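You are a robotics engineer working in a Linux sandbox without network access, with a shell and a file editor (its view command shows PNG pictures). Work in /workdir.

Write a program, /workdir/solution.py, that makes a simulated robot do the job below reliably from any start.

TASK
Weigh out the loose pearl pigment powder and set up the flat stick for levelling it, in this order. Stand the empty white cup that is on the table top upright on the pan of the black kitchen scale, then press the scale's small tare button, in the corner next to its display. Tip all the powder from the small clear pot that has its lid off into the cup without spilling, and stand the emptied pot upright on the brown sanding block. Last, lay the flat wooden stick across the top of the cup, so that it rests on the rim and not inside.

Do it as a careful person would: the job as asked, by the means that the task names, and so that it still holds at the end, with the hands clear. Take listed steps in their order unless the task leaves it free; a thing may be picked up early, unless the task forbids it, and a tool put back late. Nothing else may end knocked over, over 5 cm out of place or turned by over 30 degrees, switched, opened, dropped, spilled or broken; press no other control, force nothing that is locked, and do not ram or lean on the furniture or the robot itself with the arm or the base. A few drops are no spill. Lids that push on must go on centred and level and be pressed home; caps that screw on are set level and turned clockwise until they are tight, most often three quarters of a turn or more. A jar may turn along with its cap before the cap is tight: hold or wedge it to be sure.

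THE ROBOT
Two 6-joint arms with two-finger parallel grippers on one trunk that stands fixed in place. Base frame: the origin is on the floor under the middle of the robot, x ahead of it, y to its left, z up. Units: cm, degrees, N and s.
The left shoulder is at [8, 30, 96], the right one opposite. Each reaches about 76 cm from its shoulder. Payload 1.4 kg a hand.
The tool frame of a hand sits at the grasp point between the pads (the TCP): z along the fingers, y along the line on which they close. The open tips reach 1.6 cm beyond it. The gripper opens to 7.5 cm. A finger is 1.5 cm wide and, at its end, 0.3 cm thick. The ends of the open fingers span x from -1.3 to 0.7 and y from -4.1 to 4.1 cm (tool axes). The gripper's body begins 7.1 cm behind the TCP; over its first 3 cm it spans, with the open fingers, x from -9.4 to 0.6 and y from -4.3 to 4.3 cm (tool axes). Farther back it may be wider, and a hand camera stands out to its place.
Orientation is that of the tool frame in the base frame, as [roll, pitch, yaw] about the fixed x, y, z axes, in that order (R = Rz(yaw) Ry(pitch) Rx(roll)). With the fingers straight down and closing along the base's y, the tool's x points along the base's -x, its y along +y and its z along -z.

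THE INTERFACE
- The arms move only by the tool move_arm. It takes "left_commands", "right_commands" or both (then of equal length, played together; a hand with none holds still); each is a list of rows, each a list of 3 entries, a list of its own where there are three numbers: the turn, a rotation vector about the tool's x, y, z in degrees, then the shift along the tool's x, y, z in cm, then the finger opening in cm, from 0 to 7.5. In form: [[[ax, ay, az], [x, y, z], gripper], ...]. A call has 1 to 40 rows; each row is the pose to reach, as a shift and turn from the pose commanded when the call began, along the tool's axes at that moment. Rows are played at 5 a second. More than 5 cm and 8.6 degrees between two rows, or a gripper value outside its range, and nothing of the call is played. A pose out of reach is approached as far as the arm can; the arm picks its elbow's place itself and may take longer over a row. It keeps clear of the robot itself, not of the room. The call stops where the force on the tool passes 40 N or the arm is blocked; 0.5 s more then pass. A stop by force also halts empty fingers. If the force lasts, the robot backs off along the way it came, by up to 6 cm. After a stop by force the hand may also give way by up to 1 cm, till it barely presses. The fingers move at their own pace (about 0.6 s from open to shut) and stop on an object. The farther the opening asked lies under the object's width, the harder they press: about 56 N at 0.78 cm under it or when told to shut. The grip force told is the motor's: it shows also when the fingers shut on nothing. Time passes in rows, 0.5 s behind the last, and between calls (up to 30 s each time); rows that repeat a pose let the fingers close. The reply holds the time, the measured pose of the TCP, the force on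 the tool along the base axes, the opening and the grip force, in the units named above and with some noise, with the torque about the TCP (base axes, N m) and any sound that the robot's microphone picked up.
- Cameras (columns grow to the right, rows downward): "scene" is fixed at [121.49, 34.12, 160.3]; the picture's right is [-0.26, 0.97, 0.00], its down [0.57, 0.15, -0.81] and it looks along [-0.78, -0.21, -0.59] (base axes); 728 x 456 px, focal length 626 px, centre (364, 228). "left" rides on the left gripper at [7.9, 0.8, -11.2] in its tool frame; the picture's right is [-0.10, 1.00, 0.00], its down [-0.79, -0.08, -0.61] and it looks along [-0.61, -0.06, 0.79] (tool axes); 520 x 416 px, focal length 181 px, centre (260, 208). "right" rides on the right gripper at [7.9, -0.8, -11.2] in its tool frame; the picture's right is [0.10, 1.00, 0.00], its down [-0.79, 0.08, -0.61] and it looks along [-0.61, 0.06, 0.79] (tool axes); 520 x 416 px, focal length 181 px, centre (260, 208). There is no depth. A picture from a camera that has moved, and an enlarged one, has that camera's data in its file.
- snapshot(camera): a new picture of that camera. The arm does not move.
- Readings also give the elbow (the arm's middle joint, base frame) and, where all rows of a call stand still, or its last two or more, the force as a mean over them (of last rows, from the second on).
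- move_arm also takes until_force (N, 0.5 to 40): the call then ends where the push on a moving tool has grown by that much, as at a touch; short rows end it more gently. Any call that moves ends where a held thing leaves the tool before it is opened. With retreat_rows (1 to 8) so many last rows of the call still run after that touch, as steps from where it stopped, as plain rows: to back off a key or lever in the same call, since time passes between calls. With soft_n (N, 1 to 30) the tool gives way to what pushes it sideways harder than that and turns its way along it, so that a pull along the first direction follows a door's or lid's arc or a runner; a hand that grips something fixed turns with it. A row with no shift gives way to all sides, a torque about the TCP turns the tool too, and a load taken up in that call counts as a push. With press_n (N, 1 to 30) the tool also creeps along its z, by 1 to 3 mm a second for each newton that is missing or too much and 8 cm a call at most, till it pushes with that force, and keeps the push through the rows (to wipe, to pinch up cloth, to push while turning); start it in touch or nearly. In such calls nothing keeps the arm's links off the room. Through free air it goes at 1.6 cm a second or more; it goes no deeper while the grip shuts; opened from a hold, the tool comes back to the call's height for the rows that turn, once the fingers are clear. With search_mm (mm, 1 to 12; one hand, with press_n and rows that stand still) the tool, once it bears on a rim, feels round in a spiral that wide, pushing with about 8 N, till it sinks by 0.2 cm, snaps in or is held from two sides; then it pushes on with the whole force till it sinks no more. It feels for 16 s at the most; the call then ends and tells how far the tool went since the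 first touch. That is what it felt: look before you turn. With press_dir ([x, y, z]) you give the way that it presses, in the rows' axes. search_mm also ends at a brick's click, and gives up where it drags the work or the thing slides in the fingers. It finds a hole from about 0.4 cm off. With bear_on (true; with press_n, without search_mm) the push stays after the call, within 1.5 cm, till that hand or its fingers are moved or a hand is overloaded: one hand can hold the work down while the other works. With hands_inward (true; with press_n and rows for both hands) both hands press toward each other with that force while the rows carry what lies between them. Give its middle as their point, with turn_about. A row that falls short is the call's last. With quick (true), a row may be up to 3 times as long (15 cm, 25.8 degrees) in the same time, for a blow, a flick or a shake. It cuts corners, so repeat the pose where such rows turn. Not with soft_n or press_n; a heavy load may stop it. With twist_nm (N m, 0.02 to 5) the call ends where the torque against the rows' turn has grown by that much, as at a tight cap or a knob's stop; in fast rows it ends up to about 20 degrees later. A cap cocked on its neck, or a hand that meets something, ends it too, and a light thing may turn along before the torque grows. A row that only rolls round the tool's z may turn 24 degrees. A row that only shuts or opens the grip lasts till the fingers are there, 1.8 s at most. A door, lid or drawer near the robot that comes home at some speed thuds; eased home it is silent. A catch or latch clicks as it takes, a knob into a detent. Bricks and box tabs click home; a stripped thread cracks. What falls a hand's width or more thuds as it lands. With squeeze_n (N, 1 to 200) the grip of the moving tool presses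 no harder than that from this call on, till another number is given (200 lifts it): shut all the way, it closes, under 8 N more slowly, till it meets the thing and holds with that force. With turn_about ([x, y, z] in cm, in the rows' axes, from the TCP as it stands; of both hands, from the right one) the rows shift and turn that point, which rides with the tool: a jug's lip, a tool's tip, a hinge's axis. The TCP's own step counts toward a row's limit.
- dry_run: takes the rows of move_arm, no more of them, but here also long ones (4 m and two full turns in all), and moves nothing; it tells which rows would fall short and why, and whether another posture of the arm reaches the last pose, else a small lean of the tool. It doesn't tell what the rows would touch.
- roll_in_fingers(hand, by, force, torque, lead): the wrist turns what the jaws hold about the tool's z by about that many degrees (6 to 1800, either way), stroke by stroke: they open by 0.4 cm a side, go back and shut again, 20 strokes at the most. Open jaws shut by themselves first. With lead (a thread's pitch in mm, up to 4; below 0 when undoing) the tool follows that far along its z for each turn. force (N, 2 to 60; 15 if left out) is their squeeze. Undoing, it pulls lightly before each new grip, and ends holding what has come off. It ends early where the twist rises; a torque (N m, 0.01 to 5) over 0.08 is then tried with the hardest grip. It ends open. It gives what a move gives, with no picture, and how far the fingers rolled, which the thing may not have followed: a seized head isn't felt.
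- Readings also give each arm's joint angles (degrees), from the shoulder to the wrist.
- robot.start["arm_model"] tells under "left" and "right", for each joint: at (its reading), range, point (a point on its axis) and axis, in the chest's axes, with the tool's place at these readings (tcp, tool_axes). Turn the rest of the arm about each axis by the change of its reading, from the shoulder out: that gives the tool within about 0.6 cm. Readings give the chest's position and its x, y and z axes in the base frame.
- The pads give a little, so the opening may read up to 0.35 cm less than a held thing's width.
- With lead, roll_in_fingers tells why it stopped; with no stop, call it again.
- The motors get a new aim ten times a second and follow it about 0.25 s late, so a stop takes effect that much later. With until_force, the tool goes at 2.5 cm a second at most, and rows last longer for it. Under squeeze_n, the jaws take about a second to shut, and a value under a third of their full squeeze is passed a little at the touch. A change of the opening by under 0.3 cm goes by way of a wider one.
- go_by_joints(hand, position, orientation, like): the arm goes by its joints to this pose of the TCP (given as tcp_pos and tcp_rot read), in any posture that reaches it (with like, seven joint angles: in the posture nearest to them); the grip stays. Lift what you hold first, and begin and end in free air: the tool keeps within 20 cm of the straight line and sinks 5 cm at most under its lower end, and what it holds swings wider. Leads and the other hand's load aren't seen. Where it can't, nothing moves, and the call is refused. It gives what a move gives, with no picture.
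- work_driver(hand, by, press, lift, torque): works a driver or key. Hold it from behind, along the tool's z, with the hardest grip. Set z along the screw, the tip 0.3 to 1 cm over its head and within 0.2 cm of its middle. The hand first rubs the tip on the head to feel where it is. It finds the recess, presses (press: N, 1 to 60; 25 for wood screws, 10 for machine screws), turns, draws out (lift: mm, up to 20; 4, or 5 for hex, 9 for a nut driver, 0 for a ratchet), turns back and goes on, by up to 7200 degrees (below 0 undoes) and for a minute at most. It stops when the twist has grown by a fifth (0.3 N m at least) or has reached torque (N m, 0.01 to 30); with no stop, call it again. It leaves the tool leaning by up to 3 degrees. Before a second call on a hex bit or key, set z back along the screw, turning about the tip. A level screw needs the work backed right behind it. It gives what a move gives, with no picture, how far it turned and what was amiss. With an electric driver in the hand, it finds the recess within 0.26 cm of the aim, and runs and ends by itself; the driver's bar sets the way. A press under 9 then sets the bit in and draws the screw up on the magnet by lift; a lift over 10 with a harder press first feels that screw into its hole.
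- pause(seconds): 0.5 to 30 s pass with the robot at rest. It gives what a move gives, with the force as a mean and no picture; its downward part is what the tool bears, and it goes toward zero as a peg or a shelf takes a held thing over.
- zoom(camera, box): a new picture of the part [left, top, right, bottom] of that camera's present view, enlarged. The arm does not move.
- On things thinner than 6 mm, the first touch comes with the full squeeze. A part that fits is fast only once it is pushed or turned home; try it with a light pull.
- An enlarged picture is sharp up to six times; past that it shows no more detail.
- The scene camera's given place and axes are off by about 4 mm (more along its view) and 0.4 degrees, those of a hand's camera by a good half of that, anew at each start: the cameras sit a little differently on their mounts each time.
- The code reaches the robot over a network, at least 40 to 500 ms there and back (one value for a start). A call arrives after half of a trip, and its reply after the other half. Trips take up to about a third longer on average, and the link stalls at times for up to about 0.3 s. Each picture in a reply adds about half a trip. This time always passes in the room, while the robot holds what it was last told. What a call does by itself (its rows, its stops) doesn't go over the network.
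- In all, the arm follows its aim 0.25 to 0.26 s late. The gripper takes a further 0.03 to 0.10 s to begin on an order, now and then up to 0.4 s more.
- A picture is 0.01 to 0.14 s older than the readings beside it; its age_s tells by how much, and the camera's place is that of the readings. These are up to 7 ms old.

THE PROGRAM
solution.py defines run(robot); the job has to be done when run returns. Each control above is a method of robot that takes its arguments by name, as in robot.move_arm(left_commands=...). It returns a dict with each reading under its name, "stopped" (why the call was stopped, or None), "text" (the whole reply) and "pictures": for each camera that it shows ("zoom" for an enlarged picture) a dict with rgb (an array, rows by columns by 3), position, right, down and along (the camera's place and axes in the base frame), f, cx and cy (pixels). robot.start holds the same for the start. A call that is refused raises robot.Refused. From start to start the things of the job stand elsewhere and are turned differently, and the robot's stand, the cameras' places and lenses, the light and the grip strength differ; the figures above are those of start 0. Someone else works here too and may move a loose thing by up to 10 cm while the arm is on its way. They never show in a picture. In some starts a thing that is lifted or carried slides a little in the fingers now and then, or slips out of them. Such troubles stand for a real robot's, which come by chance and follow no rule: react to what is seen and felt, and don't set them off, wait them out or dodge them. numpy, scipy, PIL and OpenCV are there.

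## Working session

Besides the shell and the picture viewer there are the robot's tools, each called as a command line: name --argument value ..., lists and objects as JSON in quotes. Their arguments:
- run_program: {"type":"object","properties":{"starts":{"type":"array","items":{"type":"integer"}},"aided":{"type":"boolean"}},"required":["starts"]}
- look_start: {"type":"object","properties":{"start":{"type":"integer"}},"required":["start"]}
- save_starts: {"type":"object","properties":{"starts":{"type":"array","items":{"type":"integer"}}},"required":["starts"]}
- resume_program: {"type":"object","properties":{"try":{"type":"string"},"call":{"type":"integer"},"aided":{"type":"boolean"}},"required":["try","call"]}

Start 0 reads:
clock: 0.0
left_tcp_pos: [30.22, 29.79, 88.96]
left_tcp_rot: [-179.6, -0.9, 179.4]
left_wrist_force: [-0.2, 0.2, -0.9]
left_ft_torque: [-0.02, 0.06, 0.0]
left_finger_gap: 7.49
left_finger_force: 0.1
left_joint angles: [0.3, 7.7, 0.0, 117.6, 55.7, 89.6, -0.3]
left_elbow: [11.42, 30.31, 122.22]
right_tcp_pos: [30.63, -30.01, 88.42]
right_tcp_rot: [179.7, 0.3, 180.0]
right_wrist_force: [0.4, -0.8, 0.0]
right_ft_torque: [-0.01, 0.0, 0.01]
right_finger_gap: 7.5
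right_finger_force: 0.1
right_joint angles: [-0.2, 7.9, 0.0, 118.4, 53.4, 89.7, -0.2]
right_elbow: [11.55, -30.15, 122.29]
chest position: [0.0, 0.01, 96.0]
chest axes: [[1.0, 0.0, 0.0], [0.0, 1.0, 0.0], [0.0, 0.0, 1.0]]
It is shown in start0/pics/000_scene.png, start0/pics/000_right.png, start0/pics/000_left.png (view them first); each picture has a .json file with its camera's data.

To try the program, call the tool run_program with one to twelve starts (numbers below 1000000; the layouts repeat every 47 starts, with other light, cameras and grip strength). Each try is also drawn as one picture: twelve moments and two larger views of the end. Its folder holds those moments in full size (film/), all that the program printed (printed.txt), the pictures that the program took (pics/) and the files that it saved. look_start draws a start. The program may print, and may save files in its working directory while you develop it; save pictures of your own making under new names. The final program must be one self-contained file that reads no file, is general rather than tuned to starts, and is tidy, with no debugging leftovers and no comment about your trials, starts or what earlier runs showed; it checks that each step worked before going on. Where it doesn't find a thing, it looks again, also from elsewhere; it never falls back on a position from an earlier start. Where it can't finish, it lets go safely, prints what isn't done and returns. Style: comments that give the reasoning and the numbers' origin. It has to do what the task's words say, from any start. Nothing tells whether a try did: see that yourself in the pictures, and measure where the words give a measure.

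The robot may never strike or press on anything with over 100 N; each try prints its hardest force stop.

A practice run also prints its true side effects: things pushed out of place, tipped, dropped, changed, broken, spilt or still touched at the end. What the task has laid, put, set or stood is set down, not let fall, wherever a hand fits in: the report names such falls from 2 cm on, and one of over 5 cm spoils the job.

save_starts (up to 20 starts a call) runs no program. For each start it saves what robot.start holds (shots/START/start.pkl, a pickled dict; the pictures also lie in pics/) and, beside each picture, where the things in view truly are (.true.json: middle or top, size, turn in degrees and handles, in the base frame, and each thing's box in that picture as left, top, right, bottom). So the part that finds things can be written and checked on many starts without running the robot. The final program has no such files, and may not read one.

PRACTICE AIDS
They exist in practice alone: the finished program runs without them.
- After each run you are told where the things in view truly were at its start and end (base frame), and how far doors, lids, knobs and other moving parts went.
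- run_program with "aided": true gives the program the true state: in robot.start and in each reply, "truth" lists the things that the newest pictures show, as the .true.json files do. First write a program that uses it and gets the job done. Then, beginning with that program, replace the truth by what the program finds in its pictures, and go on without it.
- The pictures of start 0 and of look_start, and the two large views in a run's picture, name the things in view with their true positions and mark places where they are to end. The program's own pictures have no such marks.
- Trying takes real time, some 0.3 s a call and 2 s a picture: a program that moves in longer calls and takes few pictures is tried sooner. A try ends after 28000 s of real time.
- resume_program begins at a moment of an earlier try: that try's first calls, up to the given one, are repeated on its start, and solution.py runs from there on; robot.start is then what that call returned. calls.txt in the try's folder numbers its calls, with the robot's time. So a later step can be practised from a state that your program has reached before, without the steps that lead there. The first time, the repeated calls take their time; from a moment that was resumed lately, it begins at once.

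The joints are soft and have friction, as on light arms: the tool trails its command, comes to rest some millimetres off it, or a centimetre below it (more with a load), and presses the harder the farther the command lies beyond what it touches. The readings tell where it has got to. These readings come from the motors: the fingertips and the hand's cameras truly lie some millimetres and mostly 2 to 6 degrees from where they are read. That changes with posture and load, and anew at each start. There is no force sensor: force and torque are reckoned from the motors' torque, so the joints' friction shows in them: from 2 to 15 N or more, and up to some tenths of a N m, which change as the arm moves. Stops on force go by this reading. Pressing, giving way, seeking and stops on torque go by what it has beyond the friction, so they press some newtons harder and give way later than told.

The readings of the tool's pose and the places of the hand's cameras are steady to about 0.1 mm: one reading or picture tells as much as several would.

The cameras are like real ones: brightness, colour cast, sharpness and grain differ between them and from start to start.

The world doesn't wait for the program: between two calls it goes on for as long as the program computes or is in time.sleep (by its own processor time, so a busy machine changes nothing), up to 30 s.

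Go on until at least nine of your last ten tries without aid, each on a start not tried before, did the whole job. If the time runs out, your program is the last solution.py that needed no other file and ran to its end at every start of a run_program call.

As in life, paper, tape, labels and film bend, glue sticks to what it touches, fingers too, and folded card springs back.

```bash
cd /workdir; ls -laR . | head -50; cat start0/pics/*.json; nproc; free -g; python3 -c "import numpy, scipy, cv2, PIL, sys; print(sys.version, numpy.__version__, scipy.__version__, cv2.__version__, PIL.__version__)"; pip list 2>/dev/null
```

```text
.:
total 16
drwxr-xr-x  4 agent agent 4096 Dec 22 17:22 .
drwxr-xr-x 22 root  root  4096 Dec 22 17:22 ..
drwxr-xr-x  2 agent agent 4096 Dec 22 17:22 pics
drwxr-xr-x  3 agent agent 4096 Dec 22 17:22 start0

./pics:
total 8
drwxr-xr-x 2 agent agent 4096 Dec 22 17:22 .
drwxr-xr-x 4 agent agent 4096 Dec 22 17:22 ..

./start0:
total 12
drwxr-xr-x 3 agent agent 4096 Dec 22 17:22 .
drwxr-xr-x 4 agent agent 4096 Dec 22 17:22 ..
drwxr-xr-x 2 agent agent 4096 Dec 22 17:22 pics

./start0/pics:
total 944
drwxr-xr-x 2 agent agent   4096 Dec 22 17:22 .
drwxr-xr-x 3 agent agent   4096 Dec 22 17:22 ..
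-rw-r--r-- 1 agent agent    195 Jan  1  1970 000_left.json
-rw-r--r-- 1 agent agent 273880 Jan  1  1970 000_left.png
-rw-r--r-- 1 agent agent    196 Jan  1  1970 000_right.json
-rw-r--r-- 1 agent agent 241331 Jan  1  1970 000_right.png
-rw-r--r-- 1 agent agent    194 Jan  1  1970 000_scene.json
-rw-r--r-- 1 agent agent 426939 Jan  1  1970 000_scene.png
{"position": [22.39, 30.83, 100.38], "right": [0.1095, 0.994, -0.0087], "down": [0.797, -0.0826, 0.5983], "along": [0.594, -0.0724, -0.8012], "f": 181.1, "cx": 260.0, "cy": 208.0, "age_s": 0.091}{"position": [22.68, -30.84, 99.51], "right": [-0.0968, 0.9953, 0.0053], "down": [0.7855, 0.0731, 0.6146], "along": [0.6113, 0.0637, -0.7889], "f": 181.1, "cx": 260.0, "cy": 208.0, "age_s": 0.076}{"position": [121.49, 34.12, 160.3], "right": [-0.2599, 0.9656, 0.0], "down": [0.5678, 0.1528, -0.8088], "along": [-0.781, -0.2102, -0.588], "f": 626.4, "cx": 364.0, "cy": 228.0, "age_s": 0.081}2
               total        used        free      shared  buff/cache   available
Mem:               3           0           3           0           0           3
Swap:              0           0           0
3.13.15 (main, Aug  5 2026, 12:25:43) [GCC 15.3.0] 2.3.5 1.16.1 4.12.0 12.3.0
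```

View /workdir/start0/pics/000_scene.png

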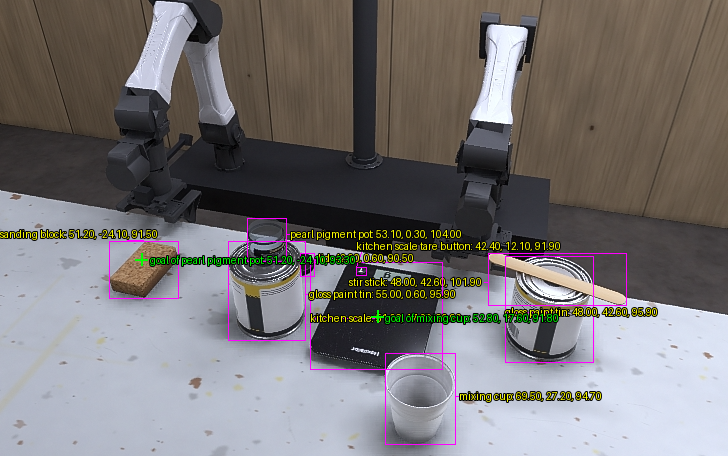

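View /workdir/start0/pics/000_right.png

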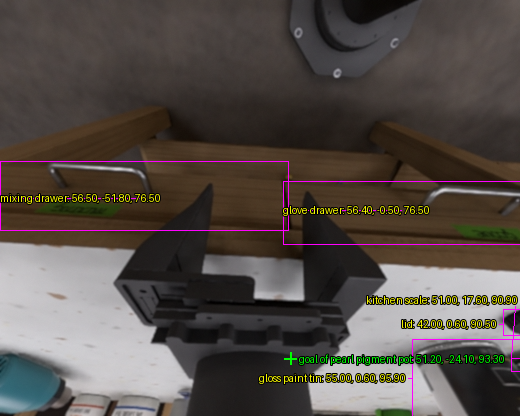

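View /workdir/start0/pics/000_left.png

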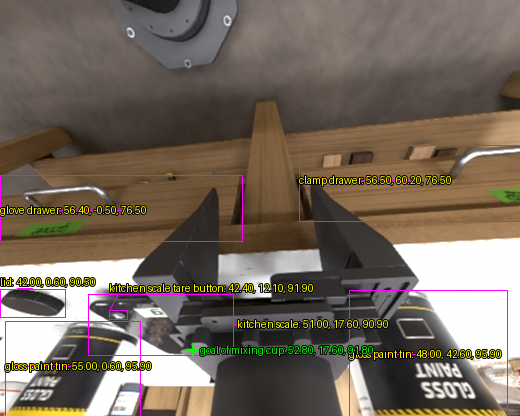

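save_starts --starts '[0,1,2,3,4,5,6,7,8,9,10,11,12,13,14,15,16,17,18,19]'

```text
shots/0: start.pkl, pics/000_scene.true.json, pics/000_right.true.json, pics/000_left.true.json
shots/1: start.pkl, pics/000_scene.true.json, pics/000_right.true.json, pics/000_left.true.json
shots/2: start.pkl, pics/000_scene.true.json, pics/000_right.true.json, pics/000_left.true.json
shots/3: start.pkl, pics/000_scene.true.json, pics/000_right.true.json, pics/000_left.true.json
shots/4: start.pkl, pics/000_scene.true.json, pics/000_right.true.json, pics/000_left.true.json
shots/5: start.pkl, pics/000_scene.true.json, pics/000_right.true.json, pics/000_left.true.json
shots/6: start.pkl, pics/000_scene.true.json, pics/000_right.true.json, pics/000_left.true.json
shots/7: start.pkl, pics/000_scene.true.json, pics/000_right.true.json, pics/000_left.true.json
shots/8: start.pkl, pics/000_scene.true.json, pics/000_right.true.json, pics/000_left.true.json
shots/9: start.pkl, pics/000_scene.true.json, pics/000_right.true.json, pics/000_left.true.json
shots/10: start.pkl, pics/000_scene.true.json, pics/000_right.true.json, pics/000_left.true.json
shots/11: start.pkl, pics/000_scene.true.json, pics/000_right.true.json, pics/000_left.true.json
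shots/12: start.pkl, pics/000_scene.true.json, pics/000_right.true.json, pics/000_left.true.json
shots/13: start.pkl, pics/000_scene.true.json, pics/000_right.true.json, pics/000_left.true.json
shots/14: start.pkl, pics/000_scene.true.json, pics/000_right.true.json, pics/000_left.true.json
shots/15: start.pkl, pics/000_scene.true.json, pics/000_right.true.json, pics/000_left.true.json
shots/16: start.pkl, pics/000_scene.true.json, pics/000_right.true.json, pics/000_left.true.json
shots/17: start.pkl, pics/000_scene.true.json, pics/000_right.true.json, pics/000_left.true.json
shots/18: start.pkl, pics/000_scene.true.json, pics/000_right.true.json, pics/000_left.true.json
shots/19: start.pkl, pics/000_scene.true.json, pics/000_right.true.json, pics/000_left.true.json
```

```bash
cd /workdir; ls shots/0 shots/0/pics; cat shots/0/pics/000_scene.true.json; echo; python3 -c "
import pickle
s=pickle.load(open('shots/0/start.pkl','rb'))
for k,v in s.items():
    if k=='pictures':
        for c,p in v.items(): print(c,{a:(b.shape if a=='rgb' else b) for a,b in p.items()})
    else: print(k,repr(v))
"
```

```text
shots/0:
pics
start.pkl

shots/0/pics:
000_left.json
000_left.png
000_left.true.json
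000_right.json
000_right.png
000_right.true.json
000_scene.json
000_scene.png
000_scene.true.json
{"time_s": 0.0, "things": [{"name": "mixing cup", "centre": [69.5, 27.2, 94.7], "size": [8.8, 8.6, 9.5], "yaw": -133.0, "tilt": 0, "foot_top_z": [90.0, 99.5], "box": [385, 353, 455, 444]}, {"name": "kitchen scale pan", "top": [52.8, 17.6, 91.8], "size": [14.6, 14.0], "yaw": -90.0}, {"name": "kitchen scale tare button", "centre": [42.4, 12.1, 91.9], "handles": [[42.4, 12.1, 92.1]], "moves": "slides", "axis": [0.0, 0.0, -1.0], "now": -0.0, "shut_open": [0.0, 0.2], "box": [356, 267, 366, 275]}, {"name": "pearl pigment pot", "centre": [53.1, 0.3, 104.0], "size": [5.6, 5.6, 4.4], "yaw": 154.0, "tilt": 0, "foot_top_z": [101.8, 106.2], "box": [247, 218, 286, 261]}, {"name": "sanding block", "centre": [51.2, -24.1, 91.5], "size": [11.0, 6.2, 3.0], "yaw": -1.0, "tilt": 0, "foot_top_z": [90.0, 93.0], "box": [109, 241, 178, 298]}, {"name": "stir stick", "centre": [48.0, 42.6, 101.9], "size": [20.0, 2.5, 0.2], "yaw": -105.0, "tilt": 0, "foot_top_z": [101.8, 102.0], "box": [488, 253, 626, 305]}, {"name": "gloss paint tin", "centre": [48.0, 42.6, 95.9], "size": [10.8, 10.8, 11.8], "yaw": -90.0, "tilt": 0, "foot_top_z": [90.0, 101.8], "box": [505, 256, 593, 362]}, {"name": "kitchen scale", "centre": [51.0, 17.6, 90.9], "size": [17.0, 22.0, 1.8], "yaw": -90.0, "tilt": 0, "foot_top_z": [90.0, 91.8], "box": [310, 262, 442, 369]}, {"name": "lid", "centre": [42.0, 0.6, 90.5], "size": [5.5, 5.4, 1.1], "yaw": -90.0, "tilt": 0, "foot_top_z": [90.0, 91.1], "box": [300, 253, 314, 276]}, {"name": "mixing drawer", "centre": [56.5, -51.8, 76.5], "handles": [[33.8, -51.8, 78.0]], "moves": "slides", "axis": [-1.0, 0.0, 0.0], "now": 0.0, "shut_open": [0.0, 38.0]}, {"name": "gloss paint tin", "centre": [55.0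, 0.6, 95.9], "size": [10.8, 10.8, 11.8], "yaw": -90.0, "tilt": 0, "foot_top_z": [90.0, 101.8], "box": [228, 241, 305, 340]}, {"name": "glove drawer", "centre": [56.4, -0.5, 76.5], "handles": [[33.8, -0.5, 78.0]], "moves": "slides", "axis": [-1.0, 0.0, 0.0], "now": 0.0, "shut_open": [0.0, 38.0]}, {"name": "clamp drawer", "centre": [56.5, 60.2, 76.5], "handles": [[33.8, 60.2, 78.0]], "moves": "slides", "axis": [-1.0, 0.0, 0.0], "now": 0.0, "shut_open": [0.0, 38.0]}]}
stopped None
text 'clock: 0.0\nleft_tcp_pos: [30.22, 29.79, 88.96]\nleft_tcp_rot: [-179.6, -0.9, 179.4]\nleft_wrist_force: [-0.2, 0.2, -0.9]\nleft_ft_torque: [-0.02, 0.06, 0.0]\nleft_finger_gap: 7.49\nleft_finger_force: 0.1\nleft_joint angles: [0.3, 7.7, 0.0, 117.6, 55.7, 89.6, -0.3]\nleft_elbow: [11.42, 30.31, 122.22]\nright_tcp_pos: [30.63, -30.01, 88.42]\nright_tcp_rot: [179.7, 0.3, 180.0]\nright_wrist_force: [0.4, -0.8, 0.0]\nright_ft_torque: [-0.01, 0.0, 0.01]\nright_finger_gap: 7.5\nright_finger_force: 0.1\nright_joint angles: [-0.2, 7.9, 0.0, 118.4, 53.4, 89.7, -0.2]\nright_elbow: [11.55, -30.15, 122.29]\nchest position: [0.0, 0.01, 96.0]\nchest axes: [[1.0, 0.0, 0.0], [0.0, 1.0, 0.0], [0.0, 0.0, 1.0]]'
clock 0.0
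left_tcp_pos [30.22, 29.79, 88.96]
left_tcp_rot [-179.6, -0.9, 179.4]
left_wrist_force [-0.2, 0.2, -0.9]
left_ft_torque [-0.02, 0.06, 0.0]
left_finger_gap 7.49
left_finger_force 0.1
left_joint angles [0.3, 7.7, 0.0, 117.6, 55.7, 89.6, -0.3]
left_elbow [11.42, 30.31, 122.22]
right_tcp_pos [30.63, -30.01, 88.42]
right_tcp_rot [179.7, 0.3, 180.0]
right_wrist_force [0.4, -0.8, 0.0]
right_ft_torque [-0.01, 0.0, 0.01]
right_finger_gap 7.5
right_finger_force 0.1
right_joint angles [-0.2, 7.9, 0.0, 118.4, 53.4, 89.7, -0.2]
right_elbow [11.55, -30.15, 122.29]
chest position [0.0, 0.01, 96.0]
chest axes [[1.0, 0.0, 0.0], [0.0, 1.0, 0.0], [0.0, 0.0, 1.0]]
scene {'position': array([121.49,  34.12, 160.3 ]), 'right': array([-0.2599,  0.9656,  0.    ]), 'down': array([ 0.5678,  0.1528, -0.8088]), 'along': array([-0.781 , -0.2102, -0.588 ]), 'f': 626.4, 'cx': 364.0, 'cy': 228.0, 'age_s': 0.081, 'rgb': (456, 728, 3)}
right {'position': array([ 22.68, -30.84,  99.51]), 'right': array([-0.0968,  0.9953,  0.0053]), 'down': array([0.7855, 0.0731, 0.6146]), 'along': array([ 0.6113,  0.0637, -0.7889]), 'f': 181.1, 'cx': 260.0, 'cy': 208.0, 'age_s': 0.076, 'rgb': (416, 520, 3)}
left {'position': array([ 22.39,  30.83, 100.38]), 'right': array([ 0.1095,  0.994 , -0.0087]), 'down': array([ 0.797 , -0.0826,  0.5983]), 'along': array([ 0.594 , -0.0724, -0.8012]), 'f': 181.1, 'cx': 260.0, 'cy': 208.0, 'age_s': 0.091, 'rgb': (416, 520, 3)}
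arm_model {'left': {'at': [0.3, 7.67, 0.0, 117.58, 55.68, 89.63, -0.33], 'range': [[-148.0, 173.0], [-88.0, 118.0], [0.0, 0.0], [2.0, 175.0], [-88.0, 88.0], [2.0, 178.0], [-118.0, 118.0]], 'point': [[6.0, 30.0, -4.09], [8.0, 29.99, 0.0], [8.0, 29.99, 0.0], [11.52, 29.97, 26.16], [34.99, 29.84, 16.92], [38.82, 29.83, 9.46], [34.82, 29.82, 6.0]], 'axis': [[0.0, 0.0, -1.0], [0.0053, 1.0, 0.0], [0.0, 0.0, 0.0], [0.0053, 1.0, 0.0], [0.0053, 1.0, 0.0], [0.9999, -0.0053, -0.0162], [0.0162, 0.0064, 0.9998]], 'slides': [False, False, False, False, False, False, False], 'tcp': [30.2, 29.79, -7.03], 'tool_axes': [[-0.9998, 0.0111, 0.0162], [0.011, 0.9999, -0.0066], [-0.0162, -0.0064, -0.9998]]}, 'right': {'at': [-0.21, 7.94, 0.0, 118.36, 53.44, 89.67, -0.23], 'range': [[-148.0, 173.0], [-88.0, 118.0], [0.0, 0.0], [2.0, 175.0], [-88.0, 88.0], [2.0, 178.0], [-118.0, 118.0]], 'point': [[6.0, -30.0, -4.09], [8.0, -30.0, 0.0], [8.0, -30.0, 0.0], [11.65, -30.02, 26.15], [34.94, -30.1, 16.48], [38.93, -30.12, 9.1], [34.99, -30.09, 5.55]], 'axis': [[0.0, 0.0, 1.0], [0.0037, 1.0, 0.0], [0.0, 0.0, 0.0], [0.0037, 1.0, 0.0], [0.0037, 1.0, 0.0], [-1.0, 0.0037, -0.0045], [0.0045, 0.0057, -1.0]], 'slides': [False, False, False, False, False, False, False], 'tcp': [30.65, -30.01, -7.57], 'tool_axes': [[-1.0, -0.0004, -0.0045], [-0.0004, 1.0, 0.0057], [0.0045, 0.0057, -1.0]]}}
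```

save_starts --starts '[20,21,22,23,24,25,26,27,28,29,30,31,32,33,34,35,36,37,38,39]'

```text
shots/20: start.pkl, pics/000_scene.true.json, pics/000_right.true.json, pics/000_left.true.json
shots/21: start.pkl, pics/000_scene.true.json, pics/000_right.true.json, pics/000_left.true.json
shots/22: start.pkl, pics/000_scene.true.json, pics/000_right.true.json, pics/000_left.true.json
shots/23: start.pkl, pics/000_scene.true.json, pics/000_right.true.json, pics/000_left.true.json
shots/24: start.pkl, pics/000_scene.true.json, pics/000_right.true.json, pics/000_left.true.json
shots/25: start.pkl, pics/000_scene.true.json, pics/000_right.true.json, pics/000_left.true.json
shots/26: start.pkl, pics/000_scene.true.json, pics/000_right.true.json, pics/000_left.true.json
shots/27: start.pkl, pics/000_scene.true.json, pics/000_right.true.json, pics/000_left.true.json
shots/28: start.pkl, pics/000_scene.true.json, pics/000_right.true.json, pics/000_left.true.json
shots/29: start.pkl, pics/000_scene.true.json, pics/000_right.true.json, pics/000_left.true.json
shots/30: start.pkl, pics/000_scene.true.json, pics/000_right.true.json, pics/000_left.true.json
shots/31: start.pkl, pics/000_scene.true.json, pics/000_right.true.json, pics/000_left.true.json
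shots/32: start.pkl, pics/000_scene.true.json, pics/000_right.true.json, pics/000_left.true.json
shots/33: start.pkl, pics/000_scene.true.json, pics/000_right.true.json, pics/000_left.true.json
shots/34: start.pkl, pics/000_scene.true.json, pics/000_right.true.json, pics/000_left.true.json
shots/35: start.pkl, pics/000_scene.true.json, pics/000_right.true.json, pics/000_left.true.json
shots/36: start.pkl, pics/000_scene.true.json, pics/000_right.true.json, pics/000_left.true.json
shots/37: start.pkl, pics/000_scene.true.json, pics/000_right.true.json, pics/000_left.true.json
shots/38: start.pkl, pics/000_scene.true.json, pics/000_right.true.json, pics/000_left.true.json
start 39: the simulator could not run this start; take another
```

```bash
cd /workdir; mkdir -p dev; cat > dev/mont.py <<'E'
import sys, cv2, numpy as np
def mont(ims, cols, out, labels=None):
    h=max(i.shape[0] for i in ims); w=max(i.shape[1] for i in ims)
    rows=(len(ims)+cols-1)//cols
    M=np.zeros((rows*h,cols*w,3),np.uint8)
    for k,i in enumerate(ims):
        i=i.copy()
        if labels: cv2.putText(i,str(labels[k]),(4,16),0,0.55,(0,255,255),1,cv2.LINE_AA)
        M[k//cols*h:k//cols*h+i.shape[0],k%cols*w:k%cols*w+i.shape[1]]=i
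    cv2.imwrite(out,M)
if __name__=='__main__':
    a,b=int(sys.argv[1]),int(sys.argv[2])
    mont([cv2.imread(f'shots/{s}/pics/000_scene.png') for s in range(a,b)],2,sys.argv[3],list(range(a,b)))
E
python3 dev/mont.py 0 6 dev/m0.png;python3 dev/mont.py 6 12 dev/m1.png;python3 dev/mont.py 12 18 dev/m2.png
```

```text
(no output)
```

View /workdir/dev/m0.png

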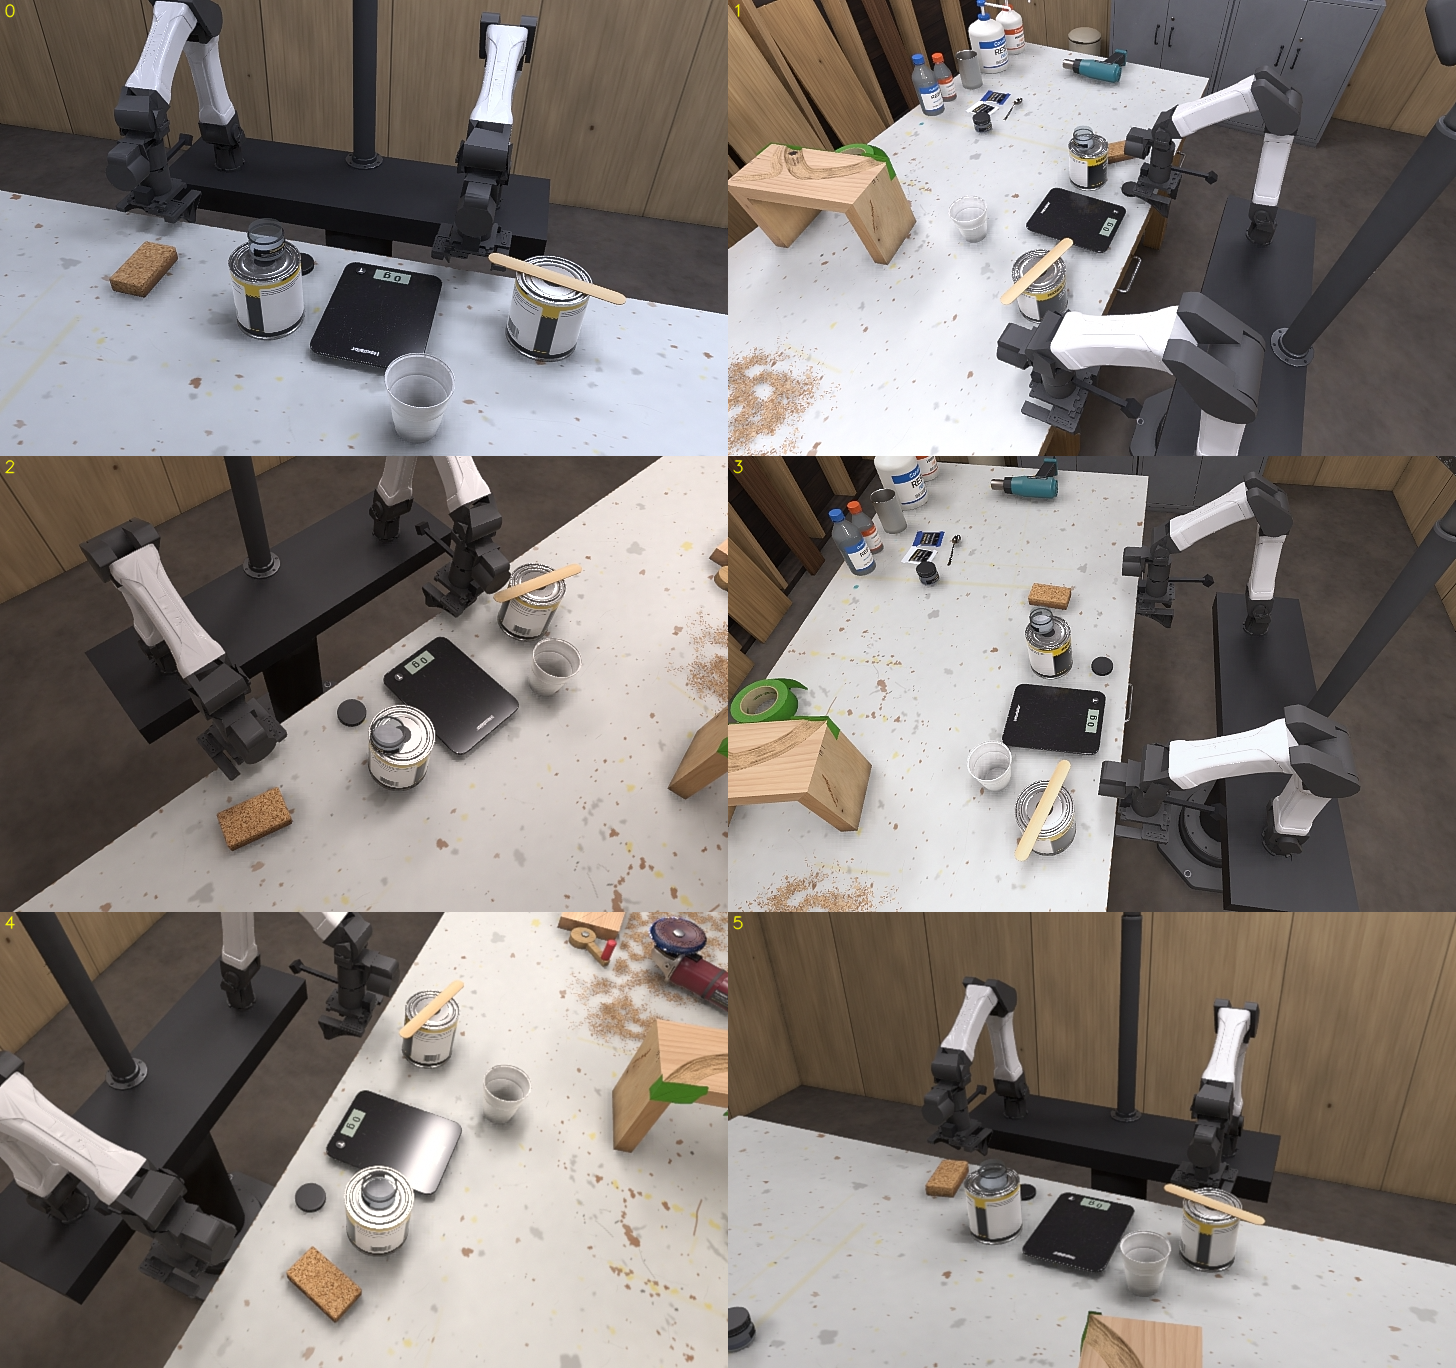

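View /workdir/dev/m1.png

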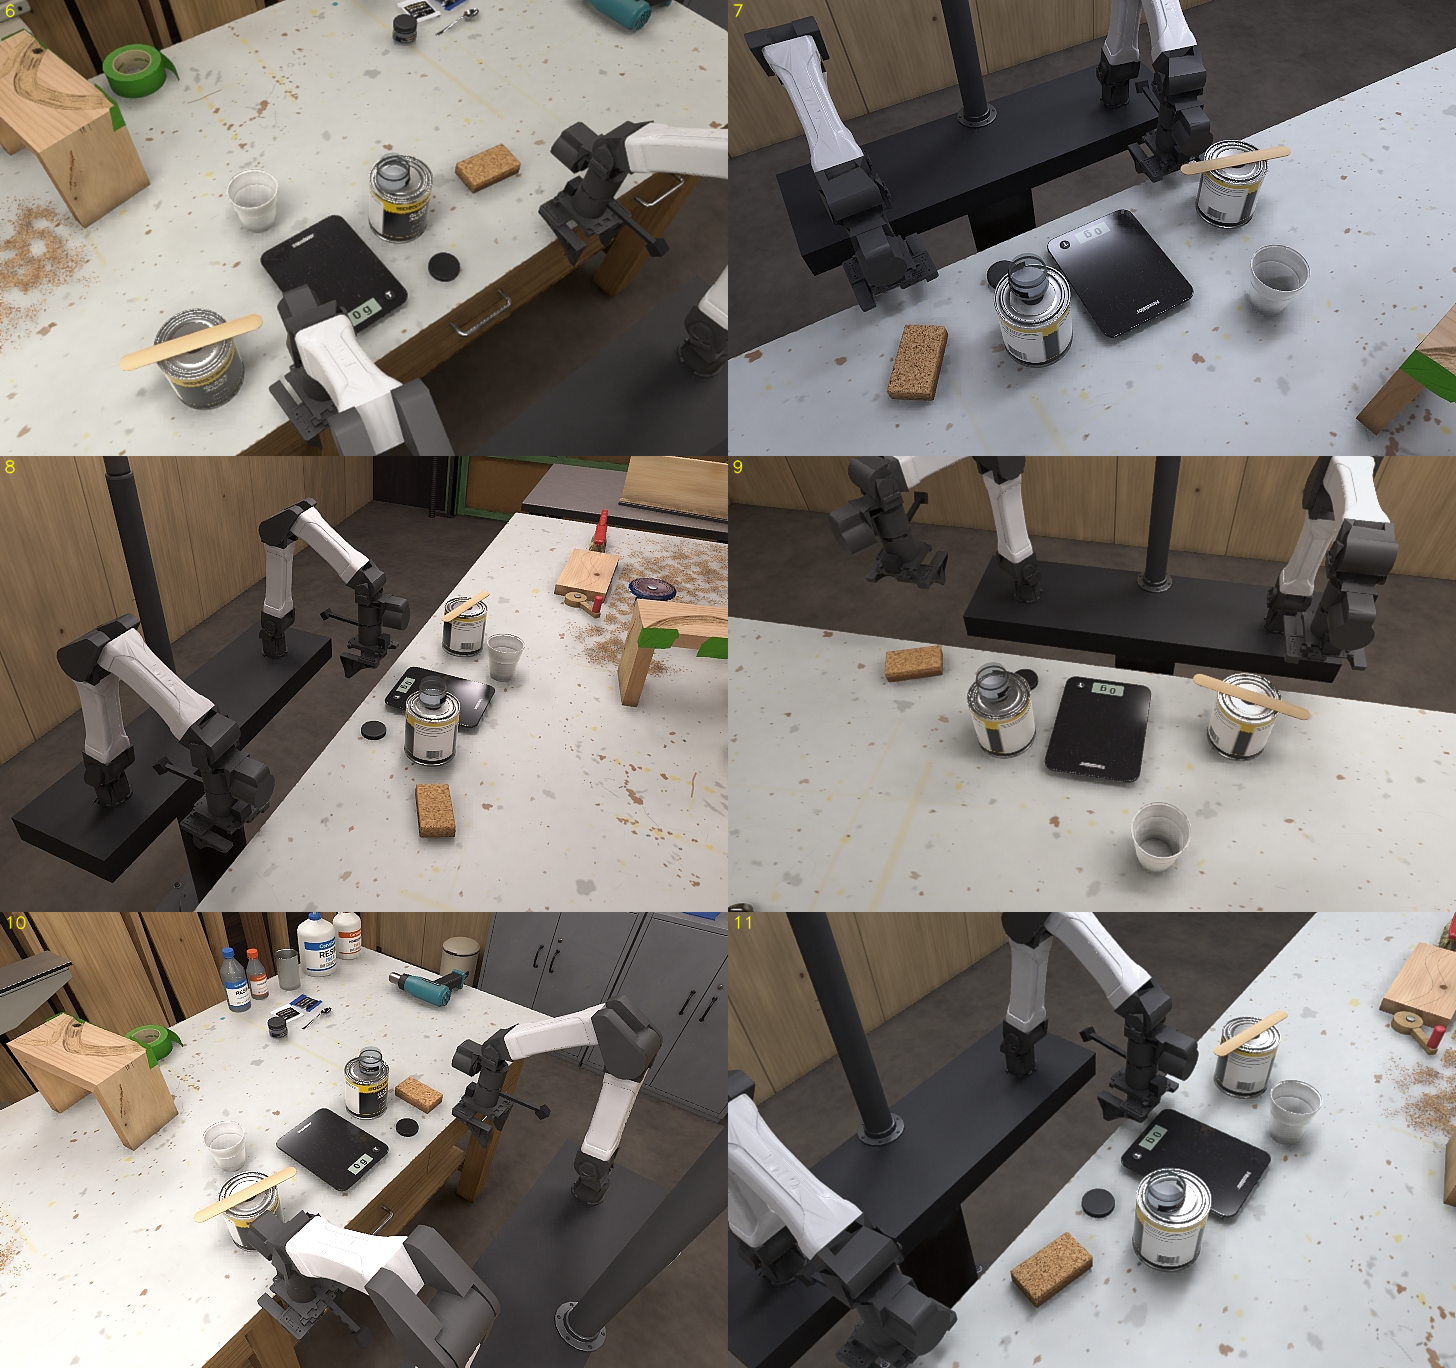

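```bash
cd /workdir; cat > dev/tab.py <<'E'
import json,glob,pickle,os,numpy as np
for s in range(47):
    if not os.path.exists(f'shots/{s}'): continue
    T={}
    for c in ['scene','left','right']:
        for t in json.load(open(f'shots/{s}/pics/000_{c}.true.json'))['things']:
            p=t.get('centre',t.get('top'))
            n=t['name']
            if n=='gloss paint tin': n+= 'L' if p[1]>20 else 'R'
            T[n]=t
    st=pickle.load(open(f'shots/{s}/start.pkl','rb'))
    def f(n):
        if n not in T: return '--'
        t=T[n];p=t.get('centre',t.get('top'))
        return '%.1f,%.1f,%.1f/%s'%(*p,int(t.get('yaw',0)))
    sc=st['pictures']['scene']
    print(s,'cup',f('mixing cup'),'scale',f('kitchen scale'),'btn',f('kitchen scale tare button'),'pot',f('pearl pigment pot'),'tinR',f('gloss paint tinR'),'blk',f('sanding block'),'stick',f('stir stick'),'tinL',f('gloss paint tinL'))
    print('    cam',sc['position'].round(0),sc['f'],sc['rgb'].shape[:2],'L',np.round(st['left_tcp_pos']),'R',np.round(st['right_tcp_pos']),st['chest position'], st['pictures']['left']['f'], [tuple(T[n]['size']) for n in ['mixing cup','pearl pigment pot','stir stick','sanding block'] if n in T] if s<6 else '')
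E
python3 dev/tab.py
```

```text
0 cup 69.5,27.2,94.7/-133 scale 51.0,17.6,90.9/-90 btn 42.4,12.1,91.9/0 pot 53.1,0.3,104.0/154 tinR 55.0,0.6,95.9/-90 blk 51.2,-24.1,91.5/-1 stick 48.0,42.6,101.9/-105 tinL 48.0,42.6,95.9/-90
    cam [121.  34. 160.] 626.4 (456, 728) L [30. 30. 89.] R [ 31. -30.  88.] [0.0, 0.01, 96.0] 181.1 [(8.8, 8.6, 9.5), (5.6, 5.6, 4.4), (20.0, 2.5, 0.2), (11.0, 6.2, 3.0)]
1 cup 72.7,1.8,94.7/-8 scale 51.0,-12.2,90.9/-90 btn 42.4,-17.7,91.9/0 pot 56.2,-28.6,104.0/143 tinR 55.0,-29.2,95.9/-90 blk 51.2,-42.4,91.5/-138 stick 48.0,12.8,101.9/-105 tinL --
    cam [ 20.  55. 168.] 413.7 (456, 728) L [31. 30. 89.] R [ 31. -30.  88.] [0.0, 0.0, 95.99] 181.1 [(8.8, 8.6, 9.5), (5.6, 5.6, 4.4), (20.0, 2.5, 0.2), (11.0, 6.2, 3.0)]
2 cup 61.0,22.5,94.7/-90 scale 51.0,6.5,90.9/-90 btn 42.4,1.0,91.9/0 pot 54.5,-13.1,104.0/1 tinR 55.0,-10.5,95.9/-90 blk 47.5,-36.0,91.5/-104 stick 48.0,31.5,101.9/-105 tinL 48.0,31.5,95.9/-90
    cam [ 80. -40. 180.] 539.7 (456, 728) L [30. 25. 88.] R [ 31. -30.  88.] [0.0, -0.01, 96.0] 181.1 [(8.8, 8.6, 9.5), (5.6, 5.6, 4.4), (20.0, 2.5, 0.2), (11.0, 6.2, 3.0)]
3 cup 66.0,25.6,94.7/-90 scale 56.0,9.6,90.9/-90 btn 47.4,4.1,91.9/0 pot 61.6,-8.9,104.0/94 tinR 60.0,-7.4,95.9/-90 blk 64.3,-29.6,91.5/176 stick 53.0,34.6,101.9/-105 tinL 53.0,34.6,95.9/-90
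    cam [ 41.  63. 182.] 457.3 (456, 728) L [31. 30. 89.] R [ 31. -30.  88.] [0.0, -0.01, 95.99] 181.1 [(8.8, 8.6, 9.5), (5.6, 5.6, 4.4), (20.0, 2.5, 0.2), (11.0, 6.2, 3.0)]
4 cup 71.6,20.4,94.7/-98 scale 56.0,5.2,90.9/-90 btn 47.4,-0.3,91.9/0 pot 60.0,-11.8,104.0/-90 tinR 60.0,-11.8,95.9/-90 blk 56.4,-24.9,91.5/-17 stick 53.0,30.2,101.9/-105 tinL 53.0,30.2,95.9/-90
    cam [ 74. -48. 177.] 541.4 (456, 728) L [31. 30. 89.] R [ 31. -30.  88.] [-0.0, 0.01, 96.02] 181.1 [(8.8, 8.6, 9.5), (5.6, 5.6, 4.4), (20.0, 2.5, 0.2), (11.0, 6.2, 3.0)]
5 cup 66.0,25.5,94.7/-90 scale 56.0,9.5,90.9/-90 btn 47.4,4.0,91.9/0 pot 61.3,-6.4,104.0/-88 tinR 60.0,-7.5,95.9/-90 blk 49.1,-25.5,91.5/-168 stick 53.0,34.5,101.9/-105 tinL 53.0,34.5,95.9/-90
    cam [149.  46. 169.] 626.4 (456, 728) L [30. 30. 89.] R [ 31. -30.  88.] [-0.01, 0.0, 96.0] 181.1 [(8.8, 8.6, 9.5), (5.6, 5.6, 4.4), (20.0, 2.5, 0.2), (11.0, 6.2, 3.0)]
6 cup 69.5,15.6,94.7/-66 scale 51.0,11.9,90.9/-90 btn 42.4,6.4,91.9/0 pot 55.1,-3.4,104.0/2 tinR 55.0,-5.1,95.9/-90 blk 54.0,-25.9,91.5/-96 stick 48.0,36.9,101.9/-105 tinL 48.0,36.9,95.9/-90
    cam [  3.  40. 181.] 626.4 (456, 728) L [30. 25. 88.] R [ 30. -30.  88.] [0.01, 0.0, 96.01] 181.1 
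7 cup 67.8,21.2,94.7/80 scale 51.0,3.1,90.9/-90 btn 42.4,-2.4,91.9/0 pot 53.4,-13.5,104.0/-21 tinR 55.0,-13.9,95.9/-90 blk 50.7,-31.5,91.5/148 stick 48.0,28.1,101.9/-105 tinL 48.0,28.1,95.9/-90
    cam [ 99. -29. 171.] 583.4 (456, 728) L [30. 24. 89.] R [ 31. -30.  88.] [-0.01, -0.0, 96.01] 181.1 
8 cup 66.0,39.0,94.7/-90 scale 56.0,23.0,90.9/-90 btn 47.4,17.5,91.9/0 pot 59.4,7.1,104.0/136 tinR 60.0,6.0,95.9/-90 blk 67.4,-11.0,91.5/-64 stick 53.0,48.0,101.9/-105 tinL 53.0,48.0,95.9/-90
    cam [ 92. -90. 177.] 626.4 (456, 728) L [31. 30. 88.] R [ 31. -30.  88.] [0.0, -0.02, 96.01] 181.1 
9 cup 68.4,7.3,94.7/-54 scale 46.0,-5.3,90.9/-90 btn 37.4,-10.8,91.9/0 pot 49.3,-23.2,104.0/-154 tinR 50.0,-22.3,95.9/-90 blk 37.3,-45.3,91.5/111 stick 43.0,19.7,101.9/-105 tinL --
    cam [105.   4. 174.] 540.6 (456, 728) L [ 31.  30. 103.] R [ 24. -46. 104.] [0.0, 0.0, 96.01] 181.1 
10 cup 70.7,18.0,94.7/-97 scale 56.0,0.5,90.9/-90 btn 47.4,-5.0,91.9/0 pot 59.6,-17.5,104.0/178 tinR 60.0,-16.5,95.9/-90 blk 51.4,-27.2,91.5/-2 stick 53.0,25.5,101.9/-105 tinL 53.0,25.5,95.9/-90
    cam [  5.  49. 168.] 448.6 (456, 728) L [30. 30. 89.] R [ 31. -30.  88.] [0.0, 0.0, 96.01] 181.1 
11 cup 61.0,39.1,94.7/-90 scale 51.0,23.1,90.9/-90 btn 42.4,17.6,91.9/0 pot 54.3,4.7,104.0/92 tinR 55.0,6.1,95.9/-90 blk 43.6,-8.6,91.5/-105 stick 48.0,48.1,101.9/-105 tinL 48.0,48.1,95.9/-90
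    cam [ 77. -47. 173.] 626.4 (456, 728) L [31. 30. 88.] R [ 30. -30.  88.] [-0.03, 0.02, 95.99] 181.1 
12 cup 61.0,34.0,94.7/-90 scale 51.0,18.0,90.9/-90 btn 42.4,12.5,91.9/0 pot 54.0,2.1,104.0/55 tinR 55.0,1.0,95.9/-90 blk 52.5,-15.0,91.5/118 stick 48.0,43.0,101.9/-105 tinL 48.0,43.0,95.9/-90
    cam [ 72. -42. 178.] 552.7 (456, 728) L [31. 30. 88.] R [ 31. -30.  88.] [0.02, 0.0, 95.98] 181.1 
13 cup 71.9,28.5,94.7/-169 scale 51.0,14.5,90.9/-90 btn 42.4,9.0,91.9/0 pot 53.9,-2.7,104.0/-154 tinR 55.0,-2.5,95.9/-90 blk 41.0,-21.4,91.5/-11 stick 48.0,39.5,101.9/-105 tinL 48.0,39.5,95.9/-90
    cam [ 88.  61. 175.] 532.0 (456, 728) L [30. 25. 88.] R [ 29. -38.  88.] [0.02, 0.01, 96.0] 181.1 
14 cup 68.0,18.0,94.7/170 scale 51.0,1.1,90.9/-90 btn 42.4,-4.4,91.9/0 pot 56.1,-14.5,104.0/88 tinR 55.0,-15.9,95.9/-90 blk 40.7,-25.5,91.5/14 stick 48.0,26.1,101.9/-105 tinL 48.0,26.1,95.9/-90
    cam [ -4.  67. 202.] 611.0 (456, 728) L [29. 38. 88.] R [ 29. -38.  88.] [0.01, 0.0, 95.99] 181.1 
15 cup 61.0,35.8,94.7/-90 scale 51.0,19.8,90.9/-90 btn 42.4,14.3,91.9/0 pot 55.8,1.8,104.0/98 tinR 55.0,2.8,95.9/-90 blk 62.4,-13.1,91.5/71 stick 48.0,44.8,101.9/-105 tinL 48.0,44.8,95.9/-90
    cam [ -4.  43. 183.] 626.4 (456, 728) L [31. 30. 89.] R [ 31. -30.  88.] [-0.0, 0.01, 96.01] 181.1 
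16 cup 64.4,2.4,94.7/171 scale 46.0,-4.2,90.9/-90 btn 37.4,-9.7,91.9/0 pot 51.1,-22.0,104.0/-132 tinR 50.0,-21.2,95.9/-90 blk 55.7,-34.1,91.5/-47 stick 43.0,20.8,101.9/-105 tinL 43.0,20.8,95.9/-90
    cam [ 97. -37. 171.] 527.0 (456, 728) L [ 32.  30. 103.] R [ 24. -46. 103.] [-0.02, 0.01, 96.0] 181.1 
17 cup 61.0,28.3,94.7/-90 scale 51.0,12.3,90.9/-90 btn 42.4,6.8,91.9/0 pot 57.4,-5.1,104.0/-85 tinR 55.0,-4.7,95.9/-90 blk 54.9,-20.3,91.5/111 stick 48.0,37.3,101.9/-105 tinL 48.0,37.3,95.9/-90
    cam [ 84. -42. 169.] 527.1 (456, 728) L [30. 24. 89.] R [ 31. -30.  88.] [-0.02, -0.0, 96.01] 181.1 
18 cup 71.9,23.3,94.7/-71 scale 51.0,6.8,90.9/-90 btn 42.4,1.3,91.9/0 pot 55.4,-11.4,104.0/76 tinR 55.0,-10.2,95.9/-90 blk 61.6,-27.4,91.5/104 stick 48.0,31.8,101.9/-105 tinL 48.0,31.8,95.9/-90
    cam [104.  -2. 178.] 574.1 (456, 728) L [30. 25. 89.] R [ 31. -30.  88.] [0.01, -0.03, 95.99] 181.1 
19 cup 66.0,28.7,94.7/-90 scale 56.0,12.7,90.9/-90 btn 47.4,7.2,91.9/0 pot 59.3,-2.0,104.0/82 tinR 60.0,-4.3,95.9/-90 blk 46.2,-18.0,91.5/-46 stick 53.0,37.7,101.9/-105 tinL 53.0,37.7,95.9/-90
    cam [106. -77. 179.] 626.4 (456, 728) L [31. 30. 89.] R [ 31. -30.  88.] [0.01, -0.0, 96.0] 181.1 
20 cup 64.8,20.2,94.7/-27 scale 51.0,-3.7,90.9/-90 btn 42.4,-9.2,91.9/0 pot 54.4,-19.8,104.0/-27 tinR 55.0,-20.7,95.9/-90 blk 47.0,-38.1,91.5/166 stick 48.0,21.3,101.9/-105 tinL 48.0,21.3,95.9/-90
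    cam [150. -16. 169.] 626.4 (456, 728) L [31. 30. 88.] R [ 31. -30.  88.] [-0.01, 0.0, 96.0] 181.1 
21 cup 71.4,19.4,94.7/-47 scale 56.0,3.3,90.9/-90 btn 47.4,-2.2,91.9/0 pot 61.7,-12.7,104.0/103 tinR 60.0,-13.7,95.9/-90 blk 51.6,-35.3,91.5/4 stick 53.0,28.3,101.9/-105 tinL 53.0,28.3,95.9/-90
    cam [  4. -83. 188.] 626.4 (456, 728) L [31. 30. 88.] R [ 31. -30.  88.] [-0.0, 0.01, 96.01] 181.1 
22 cup 68.4,11.8,94.7/-69 scale 56.0,-6.9,90.9/-90 btn 47.4,-12.4,91.9/0 pot 61.2,-25.7,104.0/-177 tinR 60.0,-23.9,95.9/-90 blk 57.8,-47.4,91.5/169 stick 53.0,18.1,101.9/-105 tinL --
    cam [ 44. -84. 166.] 470.7 (456, 728) L [31. 30. 88.] R [ 30. -30.  88.] [0.01, -0.02, 96.0] 181.1 
23 cup 77.0,16.9,94.7/-96 scale 56.0,4.7,90.9/-90 btn 47.4,-0.8,91.9/0 pot 61.5,-12.0,104.0/-97 tinR 60.0,-12.3,95.9/-90 blk 62.1,-26.9,91.5/110 stick 53.0,29.7,101.9/-105 tinL 53.0,29.7,95.9/-90
    cam [ 16. -64. 155.] 447.7 (456, 728) L [30. 30. 89.] R [ 31. -30.  88.] [0.0, -0.01, 95.98] 181.1 
24 cup 69.9,-2.0,94.7/-24 scale 51.0,-6.6,90.9/-90 btn 42.4,-12.1,91.9/0 pot 55.4,-22.9,104.0/116 tinR 55.0,-23.6,95.9/-90 blk 45.3,-47.0,91.5/-85 stick 48.0,18.4,101.9/-105 tinL --
    cam [104. -14. 183.] 599.4 (456, 728) L [31. 30. 88.] R [ 31. -30.  88.] [-0.02, -0.01, 96.01] 181.1 
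25 cup 64.9,23.6,94.7/156 scale 51.0,-0.9,90.9/-90 btn 42.4,-6.4,91.9/0 pot 55.3,-19.3,104.0/-55 tinR 55.0,-17.9,95.9/-90 blk 56.9,-36.1,91.5/-6 stick 48.0,24.1,101.9/-105 tinL 48.0,24.1,95.9/-90
    cam [ 92. -22. 181.] 548.4 (456, 728) L [31. 30. 88.] R [ 31. -30.  88.] [0.0, -0.01, 96.01] 181.1 
26 cup 66.3,18.8,94.7/62 scale 56.0,0.5,90.9/-90 btn 47.4,-5.0,91.9/0 pot 59.4,-17.6,104.0/-121 tinR 60.0,-16.5,95.9/-90 blk 46.6,-26.9,91.5/141 stick 53.0,25.5,101.9/-105 tinL 53.0,25.5,95.9/-90
    cam [106. -29. 163.] 626.4 (456, 728) L [31. 30. 89.] R [ 31. -30.  88.] [-0.0, -0.02, 96.0] 181.1 
27 cup 73.3,8.2,94.7/26 scale 51.0,-5.4,90.9/-90 btn 42.4,-10.9,91.9/0 pot 53.2,-23.1,104.0/-20 tinR 55.0,-22.4,95.9/-90 blk 50.1,-47.1,91.5/81 stick 48.0,19.6,101.9/-105 tinL --
    cam [ 79. -66. 180.] 525.3 (456, 728) L [30. 30. 89.] R [ 31. -30.  89.] [0.0, 0.0, 95.99] 181.1 
28 cup 71.1,22.4,94.7/127 scale 56.0,3.8,90.9/-90 btn 47.4,-1.7,91.9/0 pot 60.9,-12.3,104.0/-81 tinR 60.0,-13.2,95.9/-90 blk 47.6,-26.5,91.5/71 stick 53.0,28.8,101.9/-105 tinL 53.0,28.8,95.9/-90
    cam [ 49.  61. 175.] 488.3 (456, 728) L [31. 30. 88.] R [ 30. -30.  88.] [-0.01, -0.02, 95.99] 181.1 
29 cup 67.6,21.2,94.7/-32 scale 51.0,-0.4,90.9/-90 btn 42.4,-5.9,91.9/0 pot 55.9,-17.7,104.0/118 tinR 55.0,-17.4,95.9/-90 blk 59.9,-40.7,91.5/44 stick 48.0,24.6,101.9/-105 tinL 48.0,24.6,95.9/-90
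    cam [ 90. -35. 186.] 499.6 (456, 728) L [29. 38. 88.] R [ 31. -30.  88.] [0.0, 0.0, 96.0] 181.1 
30 cup 67.9,24.1,94.7/108 scale 56.0,3.2,90.9/-90 btn 47.4,-2.3,91.9/0 pot 59.8,-15.0,104.0/24 tinR 60.0,-13.8,95.9/-90 blk 56.4,-40.4,91.5/87 stick 53.0,28.2,101.9/-105 tinL 53.0,28.2,95.9/-90
    cam [103. -22. 179.] 626.4 (456, 728) L [31. 30. 89.] R [ 31. -30.  88.] [-0.0, 0.01, 96.01] 181.1 
31 cup 65.2,2.2,94.7/-151 scale 46.0,-6.4,90.9/-90 btn 37.4,-11.9,91.9/0 pot 50.9,-23.6,104.0/42 tinR 50.0,-23.4,95.9/-90 blk 51.0,-40.5,91.5/-49 stick 43.0,18.6,101.9/-105 tinL --
    cam [ 76. -68. 168.] 512.3 (456, 728) L [ 31.  30. 103.] R [ 24. -46. 103.] [0.03, -0.01, 96.0] 181.1 
32 cup 71.9,23.4,94.7/-82 scale 56.0,8.4,90.9/-90 btn 47.4,2.9,91.9/0 pot 60.4,-9.3,104.0/82 tinR 60.0,-8.6,95.9/-90 blk 62.3,-24.2,91.5/93 stick 53.0,33.4,101.9/-105 tinL 53.0,33.4,95.9/-90
    cam [ 10.  78. 204.] 626.4 (456, 728) L [31. 30. 88.] R [ 31. -30.  89.] [-0.0, -0.02, 96.0] 181.1 
33 cup 69.7,48.6,94.7/-79 scale 46.0,34.7,90.9/-90 btn 37.4,29.2,91.9/0 pot 48.4,17.8,104.0/-120 tinR -- blk 47.6,-2.8,91.5/-66 stick 43.0,59.7,101.9/-105 tinL 43.0,59.7,95.9/-90
    cam [ -7.  57. 192.] 545.8 (456, 728) L [ 16.  54. 103.] R [ 24. -46. 103.] [0.01, -0.01, 95.99] 181.1 
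34 cup 66.0,17.6,94.7/-90 scale 56.0,1.6,90.9/-90 btn 47.4,-3.9,91.9/0 pot 59.6,-16.8,104.0/-36 tinR 60.0,-15.4,95.9/-90 blk 51.0,-34.9,91.5/-139 stick 53.0,26.6,101.9/-105 tinL 53.0,26.6,95.9/-90
    cam [ 71. -70. 159.] 485.3 (456, 728) L [31. 30. 89.] R [ 31. -30.  88.] [-0.01, -0.0, 96.0] 181.1 
35 cup 66.0,34.3,94.7/-90 scale 56.0,18.3,90.9/-90 btn 47.4,12.8,91.9/0 pot 60.3,0.8,104.0/-110 tinR 60.0,1.3,95.9/-90 blk 44.2,-20.8,91.5/76 stick 53.0,43.3,101.9/-105 tinL 53.0,43.3,95.9/-90
    cam [ 46.  90. 159.] 525.8 (456, 728) L [31. 30. 88.] R [ 31. -30.  88.] [0.01, -0.0, 95.98] 181.1 
36 cup 70.8,23.5,94.7/79 scale 51.0,7.8,90.9/-90 btn 42.4,2.3,91.9/0 pot 57.0,-8.3,104.0/97 tinR 55.0,-9.2,95.9/-90 blk 51.5,-26.2,91.5/36 stick 48.0,32.8,101.9/-105 tinL 48.0,32.8,95.9/-90
    cam [108. -33. 160.] 620.4 (456, 728) L [30. 25. 89.] R [ 30. -30.  88.] [-0.01, 0.01, 96.0] 181.1 
37 cup 76.6,12.6,94.7/-4 scale 56.0,2.2,90.9/-90 btn 47.4,-3.3,91.9/0 pot 57.9,-13.7,104.0/4 tinR 60.0,-14.8,95.9/-90 blk 61.9,-31.8,91.5/125 stick 53.0,27.2,101.9/-105 tinL 53.0,27.2,95.9/-90
    cam [121.  29. 156.] 607.5 (456, 728) L [31. 30. 89.] R [ 31. -30.  88.] [-0.01, 0.0, 96.01] 181.1 
38 cup 71.1,27.0,94.7/24 scale 51.0,11.9,90.9/-90 btn 42.4,6.4,91.9/0 pot 53.4,-3.1,104.0/0 tinR 55.0,-5.1,95.9/-90 blk 46.1,-29.1,91.5/106 stick 48.0,36.9,101.9/-105 tinL 48.0,36.9,95.9/-90
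    cam [104. -13. 179.] 626.4 (456, 728) L [30. 24. 88.] R [ 31. -30.  88.] [0.02, -0.02, 96.0] 181.1 
```

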